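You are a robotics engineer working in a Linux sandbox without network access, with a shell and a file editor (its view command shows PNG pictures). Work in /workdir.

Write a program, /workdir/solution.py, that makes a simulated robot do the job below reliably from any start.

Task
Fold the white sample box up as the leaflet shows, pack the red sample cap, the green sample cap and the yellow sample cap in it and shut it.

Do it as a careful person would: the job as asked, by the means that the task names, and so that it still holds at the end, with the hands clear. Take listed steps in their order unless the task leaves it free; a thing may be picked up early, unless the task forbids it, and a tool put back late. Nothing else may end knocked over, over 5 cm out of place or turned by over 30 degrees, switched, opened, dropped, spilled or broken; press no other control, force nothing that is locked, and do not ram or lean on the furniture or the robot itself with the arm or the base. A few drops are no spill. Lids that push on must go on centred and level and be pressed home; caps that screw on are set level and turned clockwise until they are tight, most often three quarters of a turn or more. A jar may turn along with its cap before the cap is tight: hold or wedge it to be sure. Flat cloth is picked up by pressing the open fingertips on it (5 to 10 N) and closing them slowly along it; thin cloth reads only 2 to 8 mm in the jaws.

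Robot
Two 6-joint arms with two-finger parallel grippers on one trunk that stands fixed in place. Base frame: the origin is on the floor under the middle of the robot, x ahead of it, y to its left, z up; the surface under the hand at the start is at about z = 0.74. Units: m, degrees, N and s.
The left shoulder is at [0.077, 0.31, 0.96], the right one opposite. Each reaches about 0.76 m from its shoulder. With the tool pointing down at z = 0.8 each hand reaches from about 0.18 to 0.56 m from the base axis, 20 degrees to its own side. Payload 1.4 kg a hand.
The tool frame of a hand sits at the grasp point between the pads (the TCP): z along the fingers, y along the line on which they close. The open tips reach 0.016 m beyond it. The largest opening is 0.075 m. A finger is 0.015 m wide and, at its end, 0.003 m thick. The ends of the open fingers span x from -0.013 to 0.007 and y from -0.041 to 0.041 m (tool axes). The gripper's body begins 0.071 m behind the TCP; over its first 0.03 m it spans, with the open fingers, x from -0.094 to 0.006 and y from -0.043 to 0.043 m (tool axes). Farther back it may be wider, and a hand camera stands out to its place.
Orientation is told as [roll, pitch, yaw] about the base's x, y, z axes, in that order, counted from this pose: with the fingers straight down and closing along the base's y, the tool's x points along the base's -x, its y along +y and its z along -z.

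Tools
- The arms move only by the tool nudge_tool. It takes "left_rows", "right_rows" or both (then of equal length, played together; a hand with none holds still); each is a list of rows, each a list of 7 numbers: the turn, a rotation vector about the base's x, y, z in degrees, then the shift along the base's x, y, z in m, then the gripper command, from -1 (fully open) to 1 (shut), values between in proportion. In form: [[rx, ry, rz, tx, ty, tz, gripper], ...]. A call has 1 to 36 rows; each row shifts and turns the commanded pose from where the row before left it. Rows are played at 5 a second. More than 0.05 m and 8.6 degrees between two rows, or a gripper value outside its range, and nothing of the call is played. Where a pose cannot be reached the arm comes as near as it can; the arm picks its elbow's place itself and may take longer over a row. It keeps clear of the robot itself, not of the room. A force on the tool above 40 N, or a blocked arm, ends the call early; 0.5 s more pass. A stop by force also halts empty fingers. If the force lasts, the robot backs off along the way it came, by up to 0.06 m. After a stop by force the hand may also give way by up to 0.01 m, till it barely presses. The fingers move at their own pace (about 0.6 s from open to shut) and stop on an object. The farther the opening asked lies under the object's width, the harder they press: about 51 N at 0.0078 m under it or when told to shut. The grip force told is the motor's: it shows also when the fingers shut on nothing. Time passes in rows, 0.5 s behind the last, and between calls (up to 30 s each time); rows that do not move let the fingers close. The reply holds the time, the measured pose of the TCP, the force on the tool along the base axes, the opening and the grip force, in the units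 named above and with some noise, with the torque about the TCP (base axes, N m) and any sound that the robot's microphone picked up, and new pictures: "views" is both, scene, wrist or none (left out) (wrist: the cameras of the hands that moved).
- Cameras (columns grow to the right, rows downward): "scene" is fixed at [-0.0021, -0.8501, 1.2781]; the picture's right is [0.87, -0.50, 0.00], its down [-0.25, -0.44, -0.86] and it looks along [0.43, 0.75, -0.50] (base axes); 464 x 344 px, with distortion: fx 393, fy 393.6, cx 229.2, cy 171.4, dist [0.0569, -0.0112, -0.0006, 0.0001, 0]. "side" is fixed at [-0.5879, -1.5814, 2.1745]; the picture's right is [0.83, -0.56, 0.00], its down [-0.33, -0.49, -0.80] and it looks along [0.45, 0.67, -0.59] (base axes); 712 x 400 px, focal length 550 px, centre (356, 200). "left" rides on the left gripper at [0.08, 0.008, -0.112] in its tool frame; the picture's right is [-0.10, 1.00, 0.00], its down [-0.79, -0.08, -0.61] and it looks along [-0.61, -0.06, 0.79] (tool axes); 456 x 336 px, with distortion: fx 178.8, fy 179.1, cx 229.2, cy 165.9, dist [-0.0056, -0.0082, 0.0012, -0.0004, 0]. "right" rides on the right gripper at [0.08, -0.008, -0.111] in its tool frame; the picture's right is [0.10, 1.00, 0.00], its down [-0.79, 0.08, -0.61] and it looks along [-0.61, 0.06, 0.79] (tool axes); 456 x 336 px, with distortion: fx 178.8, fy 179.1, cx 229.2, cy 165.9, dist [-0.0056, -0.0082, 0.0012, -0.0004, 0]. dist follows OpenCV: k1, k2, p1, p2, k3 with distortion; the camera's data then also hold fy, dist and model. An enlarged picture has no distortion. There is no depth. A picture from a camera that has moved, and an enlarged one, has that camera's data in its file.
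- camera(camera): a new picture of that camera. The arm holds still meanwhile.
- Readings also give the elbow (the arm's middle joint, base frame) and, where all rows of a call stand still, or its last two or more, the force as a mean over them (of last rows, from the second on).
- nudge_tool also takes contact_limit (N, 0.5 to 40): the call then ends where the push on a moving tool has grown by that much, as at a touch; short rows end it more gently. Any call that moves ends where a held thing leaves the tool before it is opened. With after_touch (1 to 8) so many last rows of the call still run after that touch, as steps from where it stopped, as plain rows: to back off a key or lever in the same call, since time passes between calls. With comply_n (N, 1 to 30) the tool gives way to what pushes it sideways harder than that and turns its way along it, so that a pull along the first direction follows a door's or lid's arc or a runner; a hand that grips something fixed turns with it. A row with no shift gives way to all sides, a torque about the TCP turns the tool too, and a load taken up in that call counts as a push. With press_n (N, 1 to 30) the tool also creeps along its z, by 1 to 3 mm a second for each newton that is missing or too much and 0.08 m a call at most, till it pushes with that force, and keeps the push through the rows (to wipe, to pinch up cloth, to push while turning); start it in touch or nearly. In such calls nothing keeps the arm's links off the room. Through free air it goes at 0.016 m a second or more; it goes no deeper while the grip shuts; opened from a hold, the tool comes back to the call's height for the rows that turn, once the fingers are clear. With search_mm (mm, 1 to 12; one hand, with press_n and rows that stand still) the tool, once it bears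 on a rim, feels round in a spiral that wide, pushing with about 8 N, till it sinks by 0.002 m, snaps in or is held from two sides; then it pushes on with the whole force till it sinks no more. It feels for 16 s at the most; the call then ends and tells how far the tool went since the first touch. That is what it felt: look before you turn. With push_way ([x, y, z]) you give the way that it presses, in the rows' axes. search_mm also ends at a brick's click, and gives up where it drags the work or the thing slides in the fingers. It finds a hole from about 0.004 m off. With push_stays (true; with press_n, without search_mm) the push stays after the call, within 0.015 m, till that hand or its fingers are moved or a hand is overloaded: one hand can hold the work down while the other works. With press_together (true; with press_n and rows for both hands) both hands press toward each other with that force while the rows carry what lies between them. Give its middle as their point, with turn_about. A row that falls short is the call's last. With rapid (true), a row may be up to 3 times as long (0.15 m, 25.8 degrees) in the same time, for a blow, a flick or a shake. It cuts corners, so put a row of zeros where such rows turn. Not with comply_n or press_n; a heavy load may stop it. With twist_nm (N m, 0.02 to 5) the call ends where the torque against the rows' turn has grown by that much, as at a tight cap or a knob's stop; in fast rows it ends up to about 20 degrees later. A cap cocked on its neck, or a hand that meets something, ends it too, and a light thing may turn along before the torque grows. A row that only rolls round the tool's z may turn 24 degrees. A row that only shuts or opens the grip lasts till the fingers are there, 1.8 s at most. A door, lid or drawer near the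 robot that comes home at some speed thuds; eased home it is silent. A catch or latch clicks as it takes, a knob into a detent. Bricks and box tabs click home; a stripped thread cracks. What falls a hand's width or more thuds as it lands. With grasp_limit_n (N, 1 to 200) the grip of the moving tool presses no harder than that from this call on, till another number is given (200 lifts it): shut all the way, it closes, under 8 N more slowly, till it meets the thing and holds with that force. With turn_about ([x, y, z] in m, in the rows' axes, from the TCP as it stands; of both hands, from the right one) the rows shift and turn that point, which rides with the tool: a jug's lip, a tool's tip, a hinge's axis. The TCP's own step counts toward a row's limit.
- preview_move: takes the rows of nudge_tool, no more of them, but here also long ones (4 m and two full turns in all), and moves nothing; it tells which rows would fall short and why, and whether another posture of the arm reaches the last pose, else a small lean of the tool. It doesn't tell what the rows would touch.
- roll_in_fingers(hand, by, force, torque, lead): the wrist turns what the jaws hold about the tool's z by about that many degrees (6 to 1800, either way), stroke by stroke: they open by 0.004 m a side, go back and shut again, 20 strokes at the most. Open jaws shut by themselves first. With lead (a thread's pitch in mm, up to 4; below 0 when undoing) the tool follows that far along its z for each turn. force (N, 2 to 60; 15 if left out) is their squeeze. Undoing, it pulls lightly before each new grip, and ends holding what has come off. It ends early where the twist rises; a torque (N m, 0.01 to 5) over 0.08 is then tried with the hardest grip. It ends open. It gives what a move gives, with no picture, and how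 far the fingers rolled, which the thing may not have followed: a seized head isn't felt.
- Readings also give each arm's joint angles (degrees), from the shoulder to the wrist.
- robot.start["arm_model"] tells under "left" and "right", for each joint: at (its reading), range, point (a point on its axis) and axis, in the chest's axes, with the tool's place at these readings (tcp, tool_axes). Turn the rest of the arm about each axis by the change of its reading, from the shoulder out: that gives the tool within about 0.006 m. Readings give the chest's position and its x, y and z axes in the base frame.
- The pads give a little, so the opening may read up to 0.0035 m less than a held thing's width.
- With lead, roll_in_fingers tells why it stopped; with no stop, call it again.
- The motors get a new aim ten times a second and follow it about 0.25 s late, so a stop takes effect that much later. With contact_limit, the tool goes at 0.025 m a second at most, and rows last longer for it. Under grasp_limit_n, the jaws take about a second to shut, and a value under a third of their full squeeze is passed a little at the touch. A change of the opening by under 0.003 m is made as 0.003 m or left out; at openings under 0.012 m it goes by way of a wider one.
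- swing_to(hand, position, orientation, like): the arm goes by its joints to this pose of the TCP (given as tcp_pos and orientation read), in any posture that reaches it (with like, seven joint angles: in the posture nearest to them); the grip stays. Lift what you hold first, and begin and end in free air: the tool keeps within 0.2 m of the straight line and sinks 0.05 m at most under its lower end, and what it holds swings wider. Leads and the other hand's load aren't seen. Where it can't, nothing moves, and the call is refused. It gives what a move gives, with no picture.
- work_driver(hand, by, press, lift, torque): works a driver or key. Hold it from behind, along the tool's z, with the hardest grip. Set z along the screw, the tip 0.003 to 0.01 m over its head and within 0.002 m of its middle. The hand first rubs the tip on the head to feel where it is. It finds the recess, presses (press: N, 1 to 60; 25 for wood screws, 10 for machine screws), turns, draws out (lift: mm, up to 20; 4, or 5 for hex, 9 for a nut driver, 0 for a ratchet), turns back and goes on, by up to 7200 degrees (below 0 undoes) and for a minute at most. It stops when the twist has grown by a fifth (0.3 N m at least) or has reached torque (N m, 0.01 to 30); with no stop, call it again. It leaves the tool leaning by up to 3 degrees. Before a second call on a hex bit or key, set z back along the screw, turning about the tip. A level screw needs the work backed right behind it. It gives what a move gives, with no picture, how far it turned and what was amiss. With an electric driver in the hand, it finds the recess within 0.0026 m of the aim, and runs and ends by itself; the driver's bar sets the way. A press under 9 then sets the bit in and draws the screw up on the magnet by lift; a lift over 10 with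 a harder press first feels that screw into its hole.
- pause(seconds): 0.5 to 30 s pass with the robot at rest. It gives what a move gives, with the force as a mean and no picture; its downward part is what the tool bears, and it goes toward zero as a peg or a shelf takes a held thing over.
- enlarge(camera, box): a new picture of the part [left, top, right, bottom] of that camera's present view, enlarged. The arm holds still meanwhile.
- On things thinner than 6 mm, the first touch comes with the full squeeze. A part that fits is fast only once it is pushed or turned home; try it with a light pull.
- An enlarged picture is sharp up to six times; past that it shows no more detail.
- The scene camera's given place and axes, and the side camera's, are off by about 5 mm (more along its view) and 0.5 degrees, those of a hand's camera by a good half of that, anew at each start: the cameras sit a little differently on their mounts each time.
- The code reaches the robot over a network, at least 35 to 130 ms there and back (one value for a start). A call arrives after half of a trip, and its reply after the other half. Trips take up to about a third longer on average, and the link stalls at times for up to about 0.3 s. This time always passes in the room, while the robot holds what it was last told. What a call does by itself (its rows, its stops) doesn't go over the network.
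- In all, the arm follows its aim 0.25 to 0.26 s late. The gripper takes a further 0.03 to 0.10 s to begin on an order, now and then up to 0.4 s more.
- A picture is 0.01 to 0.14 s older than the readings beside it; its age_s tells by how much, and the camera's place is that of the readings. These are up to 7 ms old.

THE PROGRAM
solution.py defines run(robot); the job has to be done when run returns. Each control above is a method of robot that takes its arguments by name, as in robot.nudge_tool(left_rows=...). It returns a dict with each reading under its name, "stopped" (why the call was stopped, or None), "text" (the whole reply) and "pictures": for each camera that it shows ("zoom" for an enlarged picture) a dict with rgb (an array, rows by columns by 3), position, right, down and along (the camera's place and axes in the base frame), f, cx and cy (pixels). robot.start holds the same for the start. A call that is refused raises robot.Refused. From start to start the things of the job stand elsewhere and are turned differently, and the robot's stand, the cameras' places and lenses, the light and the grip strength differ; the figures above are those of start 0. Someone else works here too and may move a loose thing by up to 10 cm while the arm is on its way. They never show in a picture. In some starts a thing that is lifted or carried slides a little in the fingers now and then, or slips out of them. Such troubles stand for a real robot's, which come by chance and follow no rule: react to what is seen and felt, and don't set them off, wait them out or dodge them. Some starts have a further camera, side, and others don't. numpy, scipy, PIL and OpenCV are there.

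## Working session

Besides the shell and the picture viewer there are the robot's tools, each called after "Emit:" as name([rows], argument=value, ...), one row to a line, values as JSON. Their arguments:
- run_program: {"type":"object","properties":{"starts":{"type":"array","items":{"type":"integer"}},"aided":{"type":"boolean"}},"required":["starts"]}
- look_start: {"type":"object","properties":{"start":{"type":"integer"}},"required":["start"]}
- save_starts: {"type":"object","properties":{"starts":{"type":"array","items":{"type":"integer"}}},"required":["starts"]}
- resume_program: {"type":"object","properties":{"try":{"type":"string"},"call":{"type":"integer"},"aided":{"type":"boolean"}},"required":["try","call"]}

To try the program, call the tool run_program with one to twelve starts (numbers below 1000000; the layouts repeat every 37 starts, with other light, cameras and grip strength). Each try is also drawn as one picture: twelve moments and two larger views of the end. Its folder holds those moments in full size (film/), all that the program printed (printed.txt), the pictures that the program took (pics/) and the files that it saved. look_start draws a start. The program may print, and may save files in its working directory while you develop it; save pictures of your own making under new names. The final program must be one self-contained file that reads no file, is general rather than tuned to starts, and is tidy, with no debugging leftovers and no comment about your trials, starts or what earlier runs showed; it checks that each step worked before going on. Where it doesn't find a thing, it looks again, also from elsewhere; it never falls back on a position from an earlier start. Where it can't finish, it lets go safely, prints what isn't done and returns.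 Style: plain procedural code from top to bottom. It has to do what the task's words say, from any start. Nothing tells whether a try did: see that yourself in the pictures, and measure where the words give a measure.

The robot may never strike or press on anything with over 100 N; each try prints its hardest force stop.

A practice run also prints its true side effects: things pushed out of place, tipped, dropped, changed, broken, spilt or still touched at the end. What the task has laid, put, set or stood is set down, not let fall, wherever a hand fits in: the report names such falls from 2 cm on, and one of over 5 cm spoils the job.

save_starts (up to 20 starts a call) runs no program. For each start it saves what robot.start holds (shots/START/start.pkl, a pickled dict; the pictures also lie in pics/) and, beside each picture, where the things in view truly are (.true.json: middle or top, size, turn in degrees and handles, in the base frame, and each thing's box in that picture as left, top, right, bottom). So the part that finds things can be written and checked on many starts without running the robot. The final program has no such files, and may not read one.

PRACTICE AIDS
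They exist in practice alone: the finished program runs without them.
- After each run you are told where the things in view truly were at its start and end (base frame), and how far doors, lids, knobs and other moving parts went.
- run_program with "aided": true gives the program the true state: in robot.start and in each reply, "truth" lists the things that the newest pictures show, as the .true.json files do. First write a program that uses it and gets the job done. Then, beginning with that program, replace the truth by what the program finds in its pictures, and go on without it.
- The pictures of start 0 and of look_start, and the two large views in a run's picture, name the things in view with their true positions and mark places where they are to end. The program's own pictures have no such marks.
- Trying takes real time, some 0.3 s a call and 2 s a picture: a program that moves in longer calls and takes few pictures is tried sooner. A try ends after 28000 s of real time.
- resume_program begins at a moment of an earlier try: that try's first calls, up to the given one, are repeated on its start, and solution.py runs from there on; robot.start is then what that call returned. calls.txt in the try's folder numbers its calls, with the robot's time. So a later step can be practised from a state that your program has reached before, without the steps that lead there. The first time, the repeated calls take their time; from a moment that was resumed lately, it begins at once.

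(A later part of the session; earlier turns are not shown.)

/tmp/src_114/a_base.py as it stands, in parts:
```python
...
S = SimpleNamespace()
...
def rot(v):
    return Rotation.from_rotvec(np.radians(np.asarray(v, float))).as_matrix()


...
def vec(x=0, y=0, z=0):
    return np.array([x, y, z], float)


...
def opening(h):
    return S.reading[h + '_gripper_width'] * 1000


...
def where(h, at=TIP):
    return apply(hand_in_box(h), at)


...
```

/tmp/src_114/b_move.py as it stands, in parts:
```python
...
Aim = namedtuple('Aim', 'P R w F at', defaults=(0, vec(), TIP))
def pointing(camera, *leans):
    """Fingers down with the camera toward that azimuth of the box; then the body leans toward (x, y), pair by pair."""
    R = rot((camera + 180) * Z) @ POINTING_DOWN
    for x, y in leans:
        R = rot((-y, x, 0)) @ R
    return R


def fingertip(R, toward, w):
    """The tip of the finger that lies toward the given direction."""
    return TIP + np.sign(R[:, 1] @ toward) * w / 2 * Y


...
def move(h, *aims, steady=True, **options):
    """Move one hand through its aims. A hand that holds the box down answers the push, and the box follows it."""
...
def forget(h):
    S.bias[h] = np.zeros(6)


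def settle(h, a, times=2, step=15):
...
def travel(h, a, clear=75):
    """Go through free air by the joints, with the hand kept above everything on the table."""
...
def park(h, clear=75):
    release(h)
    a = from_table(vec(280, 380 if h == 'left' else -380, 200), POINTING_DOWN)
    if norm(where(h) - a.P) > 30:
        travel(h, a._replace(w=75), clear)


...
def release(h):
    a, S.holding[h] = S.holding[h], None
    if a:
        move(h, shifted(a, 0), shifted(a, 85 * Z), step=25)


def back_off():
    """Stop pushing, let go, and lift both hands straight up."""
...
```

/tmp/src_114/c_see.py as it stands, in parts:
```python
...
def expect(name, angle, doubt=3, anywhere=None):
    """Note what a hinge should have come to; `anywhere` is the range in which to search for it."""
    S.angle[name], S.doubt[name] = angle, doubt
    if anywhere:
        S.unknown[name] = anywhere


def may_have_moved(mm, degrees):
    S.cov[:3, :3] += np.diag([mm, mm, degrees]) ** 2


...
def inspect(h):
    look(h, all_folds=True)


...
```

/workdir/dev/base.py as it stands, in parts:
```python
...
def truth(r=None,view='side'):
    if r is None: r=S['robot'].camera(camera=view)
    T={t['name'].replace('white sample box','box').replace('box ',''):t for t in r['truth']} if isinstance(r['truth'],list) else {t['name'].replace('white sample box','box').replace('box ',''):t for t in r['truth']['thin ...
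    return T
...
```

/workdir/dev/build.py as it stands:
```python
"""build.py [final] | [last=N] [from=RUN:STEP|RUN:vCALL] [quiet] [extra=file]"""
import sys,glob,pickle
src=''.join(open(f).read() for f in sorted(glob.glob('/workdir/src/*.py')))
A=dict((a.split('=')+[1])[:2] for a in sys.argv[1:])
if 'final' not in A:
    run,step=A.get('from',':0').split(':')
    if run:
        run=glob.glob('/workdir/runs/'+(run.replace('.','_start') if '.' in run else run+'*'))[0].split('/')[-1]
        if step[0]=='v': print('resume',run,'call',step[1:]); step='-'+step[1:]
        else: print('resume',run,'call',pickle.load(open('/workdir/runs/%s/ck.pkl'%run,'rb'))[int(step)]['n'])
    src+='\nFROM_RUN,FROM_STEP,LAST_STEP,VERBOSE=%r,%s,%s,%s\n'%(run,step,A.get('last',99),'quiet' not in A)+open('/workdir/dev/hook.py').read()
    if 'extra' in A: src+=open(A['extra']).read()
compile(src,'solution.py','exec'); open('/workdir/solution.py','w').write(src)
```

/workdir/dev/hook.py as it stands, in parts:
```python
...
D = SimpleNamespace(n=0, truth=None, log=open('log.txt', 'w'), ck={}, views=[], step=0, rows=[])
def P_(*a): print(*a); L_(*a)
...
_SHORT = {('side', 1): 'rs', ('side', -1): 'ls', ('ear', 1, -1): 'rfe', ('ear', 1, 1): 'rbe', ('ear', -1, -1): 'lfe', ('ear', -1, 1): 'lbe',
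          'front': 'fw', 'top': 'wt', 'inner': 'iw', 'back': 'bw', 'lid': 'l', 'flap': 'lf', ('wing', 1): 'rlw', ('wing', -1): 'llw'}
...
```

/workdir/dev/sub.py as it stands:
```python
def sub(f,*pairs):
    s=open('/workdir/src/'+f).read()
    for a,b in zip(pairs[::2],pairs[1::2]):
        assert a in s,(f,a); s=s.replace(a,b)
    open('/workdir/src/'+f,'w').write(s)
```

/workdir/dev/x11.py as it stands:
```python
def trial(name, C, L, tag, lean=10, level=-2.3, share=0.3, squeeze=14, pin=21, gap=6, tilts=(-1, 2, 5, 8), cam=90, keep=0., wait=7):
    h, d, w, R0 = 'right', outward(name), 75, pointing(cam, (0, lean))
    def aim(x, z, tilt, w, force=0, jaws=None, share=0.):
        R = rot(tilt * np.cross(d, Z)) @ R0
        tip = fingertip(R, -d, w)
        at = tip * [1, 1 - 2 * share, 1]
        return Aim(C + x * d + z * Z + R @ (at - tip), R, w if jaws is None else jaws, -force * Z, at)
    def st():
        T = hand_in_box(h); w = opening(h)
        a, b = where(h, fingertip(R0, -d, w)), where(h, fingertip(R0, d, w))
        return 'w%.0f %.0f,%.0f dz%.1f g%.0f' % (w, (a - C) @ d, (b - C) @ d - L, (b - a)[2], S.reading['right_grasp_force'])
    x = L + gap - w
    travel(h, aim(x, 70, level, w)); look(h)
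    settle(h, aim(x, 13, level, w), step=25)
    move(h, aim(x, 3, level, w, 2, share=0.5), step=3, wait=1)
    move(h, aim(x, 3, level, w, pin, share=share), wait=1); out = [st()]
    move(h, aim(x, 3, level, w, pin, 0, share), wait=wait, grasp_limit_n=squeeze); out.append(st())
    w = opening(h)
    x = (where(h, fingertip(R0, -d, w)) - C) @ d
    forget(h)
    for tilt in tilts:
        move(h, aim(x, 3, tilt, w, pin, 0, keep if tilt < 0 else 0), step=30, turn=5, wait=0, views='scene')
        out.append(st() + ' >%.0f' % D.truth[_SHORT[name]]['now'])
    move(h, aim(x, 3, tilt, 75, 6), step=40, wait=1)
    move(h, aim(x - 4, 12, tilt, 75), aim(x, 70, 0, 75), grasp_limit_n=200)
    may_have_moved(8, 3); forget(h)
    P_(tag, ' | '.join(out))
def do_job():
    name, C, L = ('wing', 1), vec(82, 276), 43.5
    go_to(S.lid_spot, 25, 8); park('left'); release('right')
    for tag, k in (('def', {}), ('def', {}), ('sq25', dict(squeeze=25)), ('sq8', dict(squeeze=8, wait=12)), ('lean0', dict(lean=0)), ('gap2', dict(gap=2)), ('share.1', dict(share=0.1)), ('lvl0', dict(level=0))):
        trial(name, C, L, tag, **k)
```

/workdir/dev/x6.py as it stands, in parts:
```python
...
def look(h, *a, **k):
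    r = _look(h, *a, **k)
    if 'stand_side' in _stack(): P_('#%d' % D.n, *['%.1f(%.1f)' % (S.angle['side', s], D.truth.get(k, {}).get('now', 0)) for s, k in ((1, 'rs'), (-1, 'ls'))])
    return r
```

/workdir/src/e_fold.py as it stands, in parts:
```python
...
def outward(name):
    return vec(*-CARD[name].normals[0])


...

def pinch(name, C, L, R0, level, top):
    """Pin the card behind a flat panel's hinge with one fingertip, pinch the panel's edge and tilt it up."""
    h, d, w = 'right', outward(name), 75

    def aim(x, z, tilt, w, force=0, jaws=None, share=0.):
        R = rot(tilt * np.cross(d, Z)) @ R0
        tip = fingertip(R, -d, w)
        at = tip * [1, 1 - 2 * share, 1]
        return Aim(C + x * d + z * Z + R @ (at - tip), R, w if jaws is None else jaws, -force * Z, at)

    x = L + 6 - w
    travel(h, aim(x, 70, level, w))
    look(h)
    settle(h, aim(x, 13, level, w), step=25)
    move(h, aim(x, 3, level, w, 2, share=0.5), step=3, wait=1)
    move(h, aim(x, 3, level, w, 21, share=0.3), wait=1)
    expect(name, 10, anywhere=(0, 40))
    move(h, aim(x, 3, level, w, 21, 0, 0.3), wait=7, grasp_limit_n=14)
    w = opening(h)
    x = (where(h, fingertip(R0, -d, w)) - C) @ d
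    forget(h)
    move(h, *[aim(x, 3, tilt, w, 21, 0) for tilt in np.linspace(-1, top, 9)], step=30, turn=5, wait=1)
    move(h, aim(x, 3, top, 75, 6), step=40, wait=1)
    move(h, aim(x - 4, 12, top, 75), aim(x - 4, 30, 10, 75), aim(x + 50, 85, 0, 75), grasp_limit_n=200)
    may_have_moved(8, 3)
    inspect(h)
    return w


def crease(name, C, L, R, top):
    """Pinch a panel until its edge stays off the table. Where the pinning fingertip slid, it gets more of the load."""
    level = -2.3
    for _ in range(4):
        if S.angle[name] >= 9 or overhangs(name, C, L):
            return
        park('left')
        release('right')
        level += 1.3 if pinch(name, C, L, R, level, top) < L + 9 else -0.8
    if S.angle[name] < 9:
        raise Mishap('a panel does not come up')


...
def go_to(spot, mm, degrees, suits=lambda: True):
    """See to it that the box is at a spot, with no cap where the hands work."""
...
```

```bash
cd /workdir; python3 - <<'E'
s=open('dev/x11.py').read()
s=s[:s.index('def do_job')]
s=s.replace("keep=0., wait=7)","keep=0., wait=7, sq2=None, pin2=None)")
s=s.replace("""        move(h, aim(x, 3, tilt, w, pin, 0, keep if tilt < 0 else 0), step=30, turn=5, wait=0, views='scene')
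        out.append(st() + ' >%.0f' % D.truth[_SHORT[name]]['now'])""",
"""        move(h, aim(x, 3, tilt, w, pin2 or pin, 0), step=30, turn=5, wait=0, views='scene', **(dict(grasp_limit_n=sq2) if sq2 and tilt == 2 else {}))
        out.append(st() + ' >%.0f' % D.truth[_SHORT[name]]['now'])
        if tilt > 3 and D.truth[_SHORT[name]]['now'] < 5: break""")
s=s.replace("'w%.0f %.0f,%.0f dz%.1f g%.0f' % (w, (a - C) @ d, (b - C) @ d - L, (b - a)[2], S.reading['right_grasp_force'])","'w%.0f %.0f g%.0f F%.0f' % (w, (a - C) @ d, S.reading['right_grasp_force'], S.reading['right_contact_force'][2])")
s=s.replace("    P_(tag, ' | '.join(out))","    P_(tag, ' | '.join(out[1:])); return tilt > 20 and 'g0' not in out[-1]")
s+='''
def do_job():
    go_to(S.lid_spot, 25, 8); park('left'); release('right')
    for s in (1, -1):
        name, C, L = ('wing', s), vec(82 * s, 276), 43.5
        for tag, k in (('def', {}), ('sq19', dict(sq2=19)), ('sq22p26', dict(sq2=22, pin2=26)), ('def', {}))[::s][(s < 0):]:
            try:
                if trial(name, C, L, tag, tilts=(-1, 2, 6, 10, 14, 18, 22, 25), **k): break
            except Mishap as e:
                P_(tag, str(e)[:80]); back_off()
'''
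open('dev/x12.py','w').write(s)
E
python3 dev/build.py from=114.21:18 quiet extra=dev/x12.py
```

```text
resume 114_start21 call 621
```

Emit:
resume_program(try="114_start21", call=621, aided=true)

```text
start 21: the program ran to its end; ended at 1095 s after 92 calls; force stops 0; side effects: none; picture: runs/124_start21/film.png
truly, at the start (base frame, m): white sample box middle [0.387, -0.109, 0.741], turned 157.0 degrees; red sample cap middle [0.366, 0.214, 0.753], turned -6.0 degrees; white sample box inside top [0.386, -0.11, 0.743], turned 157.0 degrees; green sample cap middle [0.536, 0.247, 0.753], turned 112.0 degrees; yellow sample cap middle [0.267, 0.183, 0.753], turned 86.0 degrees; white sample box right side middle [0.283, -0.065, 0.741], turned to 0.0 degrees (shut 90.0, open 0.0); white sample box right back ear middle [0.238, -0.173, 0.741], turned to 0.0 degrees (shut 90.0, open 0.0); white sample box right front ear middle [0.329, 0.043, 0.741], turned to -0.0 degrees (shut 90.0, open 0.0); white sample box back wall middle [0.341, -0.217, 0.741], turned to -0.0 degrees (shut 90.0, open 0.0); white sample box front wall middle [0.432, 0.0, 0.741], turned to -0.0 degrees (shut 90.0, open 0.0); white sample box wall top middle [0.444, 0.026, 0.741], turned to -0.0 degrees (shut 90.0, open 0.0); white sample box inner wall middle [0.455, 0.052, 0.741], turned to 0.0 degrees (shut 90.0, open 0.0); white sample box right lid wing middle [0.202, -0.283, 0.741], turned to 0.0 degrees (shut 90.0, open 0.0); white sample box left side middle [0.49, -0.152, 0.741], turned to 0.0 degrees (shut 90.0, open 0.0); white sample box lid middle [0.298, -0.32, 0.741], turned to 0.0 degrees (shut 90.0, open 0.0); white sample box left back ear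 middle [0.445, -0.26, 0.741], turned to 0.0 degrees (shut 90.0, open 0.0)
truly, at the end (base frame, m): white sample box middle [0.414, 0.029, 0.741], turned 178.0 degrees; red sample cap middle [0.413, -0.011, 0.756], turned -66.0 degrees; white sample box inside top [0.414, 0.027, 0.743], turned 178.0 degrees; green sample cap middle [0.448, 0.049, 0.756], turned 140.0 degrees; yellow sample cap middle [0.38, 0.05, 0.756], turned 154.0 degrees; white sample box left lid wing middle [0.51, -0.206, 0.743], turned to 5.1 degrees (shut 90.0, open 0.0); white sample box lid middle [0.408, -0.2, 0.741], turned to -0.0 degrees (shut 90.0, open 0.0); white sample box lid flap middle [0.405, -0.308, 0.742], turned to 0.1 degrees (shut 90.0, open 0.0); purple paste jar middle [0.235, 0.395, 0.759], turned -90.0 degrees; white sample box left back ear middle [0.469, -0.061, 0.766], turned to 90.7 degrees (shut 90.0, open 0.0); white sample box back wall middle [0.411, -0.088, 0.741], turned to 0.0 degrees (shut 90.0, open 0.0); white sample box right lid wing middle [0.306, -0.201, 0.742], turned to 0.3 degrees (shut 90.0, open 0.0); box leaflet middle [0.709, -0.095, 0.873], turned -85.0 degrees; white sample box right back ear middle [0.355, -0.056, 0.766], turned to 93.0 degrees (shut 90.0, open 0.0); teal box middle [0.42, 0.48, 0.767], turned -90.0 degrees; white paste jar middle [0.235, 0.565, 0.759], turned -90.0 degrees
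truly, parts that move: white sample box right side turns from 90 (shut) to 0 (open) degrees: 0 at the start, 0 to 91.3 on the way, 91.3 at the end; white sample box right back ear turns from 90 (shut) to 0 (open) degrees: 0 at the start, 0 to 93 on the way, 93 at the end; white sample box right front ear turns from 90 (shut) to 0 (open) degrees: -0 at the start, -0 to -0 on the way, -0 at the end; white sample box back wall turns from 90 (shut) to 0 (open) degrees: -0 at the start, -2.1 to 0.2 on the way, 0 at the end; white sample box front wall turns from 90 (shut) to 0 (open) degrees: -0 at the start, -0 to 89.6 on the way, 89.5 at the end; white sample box wall top turns from 90 (shut) to 0 (open) degrees: -0 at the start, -0 to 82.4 on the way, 81.9 at the end; white sample box inner wall turns from 90 (shut) to 0 (open) degrees: 0 at the start, 0 to 98.1 on the way, 97.2 at the end; white sample box right lid wing turns from 90 (shut) to 0 (open) degrees: 0 at the start, 0 to 14.6 on the way, 0.3 at the end
def w65 -16 g10 F20 | w65 -16 g11 F16 >0 | w64 -16 g10 F17 >4 | w61 -14 g10 F18 >10 | w47 -12 g0 F16 >0
sq19 w65 -16 g11 F21 | w65 -15 g11 F17 >0 | w57 -8 g9 F17 >6 | w49 -1 g8 F18 >11 | w40 7 g12 F18 >15 | w27 10 g0 F15 >0
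sq22p26 w66 -18 g10 F22 | w66 -14 g10 F23 >0 | w66 -16 g17 F22 >5 | w65 -17 g15 F23 >11 | w61 -17 g0 F21 >3
def w65 -16 g9 F21 | w65 -15 g8 F16 >0 | w63 -14 g9 F18 >5 | w62 -13 g8 F16 >11 | w49 -11 g0 F14 >0
sq22p26 w65 -20 g9 F19 | w65 -20 g9 F23 >2 | w64 -20 g17 F23 >7 | w64 -22 g17 F24 >13 | w63 -22 g15 F22 >18 | w37 -17 g0 F23 >5 | w24 -17 g0 F21 >5 | w10 -17 g0 F25 >5 | w0 -16 g44 F20 >5
The box is folded, packed and shut.
calls 713 clock 1094.9
```

```bash
cd /workdir; cat > dev/x13.py <<'E'
def trial(name, C, L, tag, lean=10, level=-2.3, share=0.3, squeeze=14, pin=21, gap=6, cam=90, sq2=14, pin2=21, tilts=(-1, 7.4, 15.8, 24.2), rapid=False):
    h, d, w, R0 = 'right', outward(name), 75, pointing(cam, (0, lean))
    def aim(x, z, tilt, w, force=0, jaws=None, share=0.):
        R = rot(tilt * np.cross(d, Z)) @ R0
        tip = fingertip(R, -d, w)
        at = tip * [1, 1 - 2 * share, 1]
        return Aim(C + x * d + z * Z + R @ (at - tip), R, w if jaws is None else jaws, -force * Z, at)
    def st():
        w = opening(h); a = where(h, fingertip(R0, -d, w))
        return 'w%.0f %.0f g%.0f F%.0f' % (w, (a - C) @ d, S.reading['right_grasp_force'], S.reading['right_contact_force'][2])
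    x = L + gap - w
    travel(h, aim(x, 70, level, w)); look(h)
    settle(h, aim(x, 13, level, w), step=25)
    move(h, aim(x, 3, level, w, 2, share=0.5), step=3, wait=1)
    move(h, aim(x, 3, level, w, pin, share=share), wait=1); out = []
    move(h, aim(x, 3, level, w, pin, 0, share), wait=7, grasp_limit_n=squeeze); out.append(st())
    w = opening(h)
    x = (where(h, fingertip(R0, -d, w)) - C) @ d
    forget(h)
    move(h, *[aim(x, 3, tilt, w, pin2, 0) for tilt in tilts], step=49, turn=8.5, wait=1, grasp_limit_n=sq2, views='scene')
    out.append(st() + ' >%.0f' % D.truth[_SHORT[name]]['now'])
    move(h, aim(x, 3, tilts[-1], 75, 6), step=40, wait=1)
    move(h, aim(x - 4, 12, tilts[-1], 75), aim(x - 4, 30, 10, 75), aim(x + 50, 85, 0, 75), grasp_limit_n=200)
    may_have_moved(8, 3); forget(h); expect(name, 10, anywhere=(0, 40)); inspect(h)
    P_(name, tag, ' | '.join(out), 'rest %.1f' % D.truth[_SHORT[name]]['now']); return D.truth[_SHORT[name]]['now'] > 4
def do_job():
    go_to(S.lid_spot, 25, 8); park('left'); release('right')
    for s in (1, -1):
        name, C, L = ('wing', s), vec(82 * s, 276), 43.5
        for tag, k in (('fast', {}), ('fast', {}), ('fast20p26', dict(sq2=20, pin2=26)), ('fast20p26', dict(sq2=20, pin2=26)), ('lean0', dict(lean=0, sq2=20, pin2=26)), ('lean20', dict(lean=20, sq2=20, pin2=26))):
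            try:
                if trial(name, C, L, tag, **k): break
            except Mishap as e:
                P_(tag, str(e)[:80]); back_off()
E
python3 dev/build.py from=114.21:18 quiet extra=dev/x13.py
```

```text
resume 114_start21 call 621
```

Emit:
resume_program(try="114_start21", call=621, aided=true)

```text
start 21: the program ran to its end; ended at 1115 s after 95 calls; force stops 0; side effects: none; picture: runs/125_start21/film.png
truly, at the start (base frame, m): white sample box middle [0.387, -0.109, 0.741], turned 157.0 degrees; red sample cap middle [0.366, 0.214, 0.753], turned -6.0 degrees; white sample box inside top [0.386, -0.11, 0.743], turned 157.0 degrees; green sample cap middle [0.536, 0.247, 0.753], turned 112.0 degrees; yellow sample cap middle [0.267, 0.183, 0.753], turned 86.0 degrees; white sample box right side middle [0.283, -0.065, 0.741], turned to 0.0 degrees (shut 90.0, open 0.0); white sample box right back ear middle [0.238, -0.173, 0.741], turned to 0.0 degrees (shut 90.0, open 0.0); white sample box right front ear middle [0.329, 0.043, 0.741], turned to -0.0 degrees (shut 90.0, open 0.0); white sample box back wall middle [0.341, -0.217, 0.741], turned to -0.0 degrees (shut 90.0, open 0.0); white sample box front wall middle [0.432, 0.0, 0.741], turned to -0.0 degrees (shut 90.0, open 0.0); white sample box wall top middle [0.444, 0.026, 0.741], turned to -0.0 degrees (shut 90.0, open 0.0); white sample box inner wall middle [0.455, 0.052, 0.741], turned to 0.0 degrees (shut 90.0, open 0.0); white sample box right lid wing middle [0.202, -0.283, 0.741], turned to 0.0 degrees (shut 90.0, open 0.0); white sample box left side middle [0.49, -0.152, 0.741], turned to 0.0 degrees (shut 90.0, open 0.0); white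 sample box lid middle [0.298, -0.32, 0.741], turned to 0.0 degrees (shut 90.0, open 0.0); white sample box left back ear middle [0.445, -0.26, 0.741], turned to 0.0 degrees (shut 90.0, open 0.0)
truly, at the end (base frame, m): white sample box middle [0.418, 0.027, 0.742], turned -179.0 degrees; red sample cap middle [0.417, -0.012, 0.756], turned -65.0 degrees; white sample box inside top [0.418, 0.026, 0.743], turned -179.0 degrees; green sample cap middle [0.45, 0.048, 0.756], turned 142.0 degrees; yellow sample cap middle [0.383, 0.047, 0.756], turned 156.0 degrees; white sample box left lid wing middle [0.522, -0.204, 0.745], turned to 11.3 degrees (shut 90.0, open 0.0); white sample box lid middle [0.421, -0.202, 0.741], turned to 0.0 degrees (shut 90.0, open 0.0); white sample box lid flap middle [0.422, -0.309, 0.742], turned to 0.1 degrees (shut 90.0, open 0.0); purple paste jar middle [0.235, 0.395, 0.759], turned -90.0 degrees; box leaflet middle [0.709, -0.095, 0.873], turned -85.0 degrees; white sample box left back ear middle [0.476, -0.06, 0.766], turned to 90.7 degrees (shut 90.0, open 0.0); white sample box back wall middle [0.419, -0.09, 0.742], turned to -0.0 degrees (shut 90.0, open 0.0); white sample box right lid wing middle [0.319, -0.206, 0.745], turned to 10.2 degrees (shut 90.0, open 0.0); teal box middle [0.42, 0.48, 0.767], turned -90.0 degrees; white paste jar middle [0.235, 0.565, 0.759], turned -90.0 degrees; white sample box right back ear middle [0.362, -0.06, 0.766], turned to 93.0 degrees (shut 90.0, open 0.0)
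truly, parts that move: white sample box right side turns from 90 (shut) to 0 (open) degrees: 0 at the start, 0 to 91.3 on the way, 91.3 at the end; white sample box right back ear turns from 90 (shut) to 0 (open) degrees: 0 at the start, 0 to 93 on the way, 93 at the end; white sample box right front ear turns from 90 (shut) to 0 (open) degrees: -0 at the start, -0 to -0 on the way, -0 at the end; white sample box back wall turns from 90 (shut) to 0 (open) degrees: -0 at the start, -2.1 to 0.2 on the way, -0 at the end; white sample box front wall turns from 90 (shut) to 0 (open) degrees: -0 at the start, -0 to 89.6 on the way, 89.5 at the end; white sample box wall top turns from 90 (shut) to 0 (open) degrees: -0 at the start, -0 to 82.3 on the way, 81.8 at the end; white sample box inner wall turns from 90 (shut) to 0 (open) degrees: 0 at the start, 0 to 98.2 on the way, 97.3 at the end; white sample box right lid wing turns from 90 (shut) to 0 (open) degrees: 0 at the start, 0 to 28.7 on the way, 10.2 at the end
('wing', 1) fast w64 -15 g12 F21 | w49 -16 g0 F14 >0 rest 0.1
('wing', 1) fast w65 -17 g12 F22 | w24 -15 g0 F16 >0 rest 0.1
('wing', 1) fast20p26 w62 -13 g11 F21 | w40 5 g16 F20 >29 rest 10.1
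('wing', -1) fast w61 -16 g10 F19 | w20 -16 g0 F19 >0 rest 0.1
('wing', -1) fast w66 -21 g11 F20 | w32 -21 g0 F20 >0 rest 0.1
('wing', -1) fast20p26 w65 -19 g8 F20 | w48 -24 g0 F23 >11 rest 11.3
The box is folded, packed and shut.
calls 716 clock 1115.2
```

```bash
cd /workdir; for r in 114_start19 114_start25 110_start17; do grep -B4 -A1 "STOP.*pinch" runs/$r/log.txt | sed -E 's/ +/ /g; s/\. / /g' | cut -c1-170; done
```

```text
 lag r [-0.4 1.3 1.8] aim [-56 276 13.]
 #507 fold_wing/crease/pinch r [-93 275 3.] w75 F[2 1 5.]
 #508 fold_wing/crease/pinch r [-92 277 2.] w74 F[ 5 -1 21.]
 #509 fold_wing/crease/pinch r [-99 277 1.] w57 F[-1 0 20.]
#510 STOP fold_wing/crease/pinch stopped in row 10 (right hand): the arm was blocked (hand on something outside); the comma
 #510 fold_wing/crease/pinch r [-107 277 18.] w37 F[-1 -0 -0.]
 lag r [-0.5 -0.4 1.4] aim [-56 276 13.]
 #527 fold_wing/crease/pinch r [-93 276 3.] w75 F[2 0 3.]
 #528 fold_wing/crease/pinch r [-92 276 1.] w74 F[ 5 1 21.]
 #529 fold_wing/crease/pinch r [-96 277 0.] w62 F[ 0 -0 21.]
#530 STOP fold_wing/crease/pinch stopped in row 10 (right hand): the arm was blocked (hand on something outside); the comma
 #530 fold_wing/crease/pinch r [-103 277 17.] w35 F[-0 0 0.]
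 lag r [-1.2 -0.2 1.1] aim [-69 50 13.]
 #179 fold_side/crease/pinch r [-106 50 3.] w75 F[1 1 2.]
 #180 fold_side/crease/pinch r [-106 51 -2.] w74 F[ 5 -0 20.]
 #181 fold_side/crease/pinch r [-110 51 -3.] w60 F[-1 0 20.]
#182 STOP fold_side/crease/pinch stopped in row 10 (right hand): the arm was blocked (hand on something outside); the comma
 #182 fold_side/crease/pinch r [-115 50 18.] w42 F[-1 1 1.]
```

```bash
cd /workdir; cat > /tmp/ed.py <<'E'
exec(open('/workdir/dev/sub.py').read())
sub('e_fold.py',
"def pinch(name, C, L, R0, level, top):", "def pinch(name, C, L, R0, level, squeeze, top):",
"""    move(h, *[aim(x, 3, tilt, w, 21, 0) for tilt in np.linspace(-1, top, 9)], step=30, turn=5, wait=1)
""",
"""    move(h, aim(x, 3, level, w, 25, 0, 0.1), step=30)
    tilts = [aim(x, 3, tilt, w, np.interp(tilt, [14, top], [26, 21]), 0) for tilt in np.linspace(0, top, 6)]
    move(h, *tilts, step=45, turn=8.4, wait=1, grasp_limit_n=squeeze)
""",
"""    level = -2.3
    for _ in range(4):
""",
"""    level = -2.6
    for squeeze in (20, 23, 17, 21, 14):
""",
"level += 1.3 if pinch(name, C, L, R, level, top) < L + 9 else -0.8", "level += 1.3 if pinch(name, C, L, R, level, squeeze, top) < L + 12 else -0.7")
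E
python3 /tmp/ed.py; python3 dev/build.py quiet; rm -rf /tmp/src_126; cp -r src /tmp/src_126
```

```text
(no output)
```

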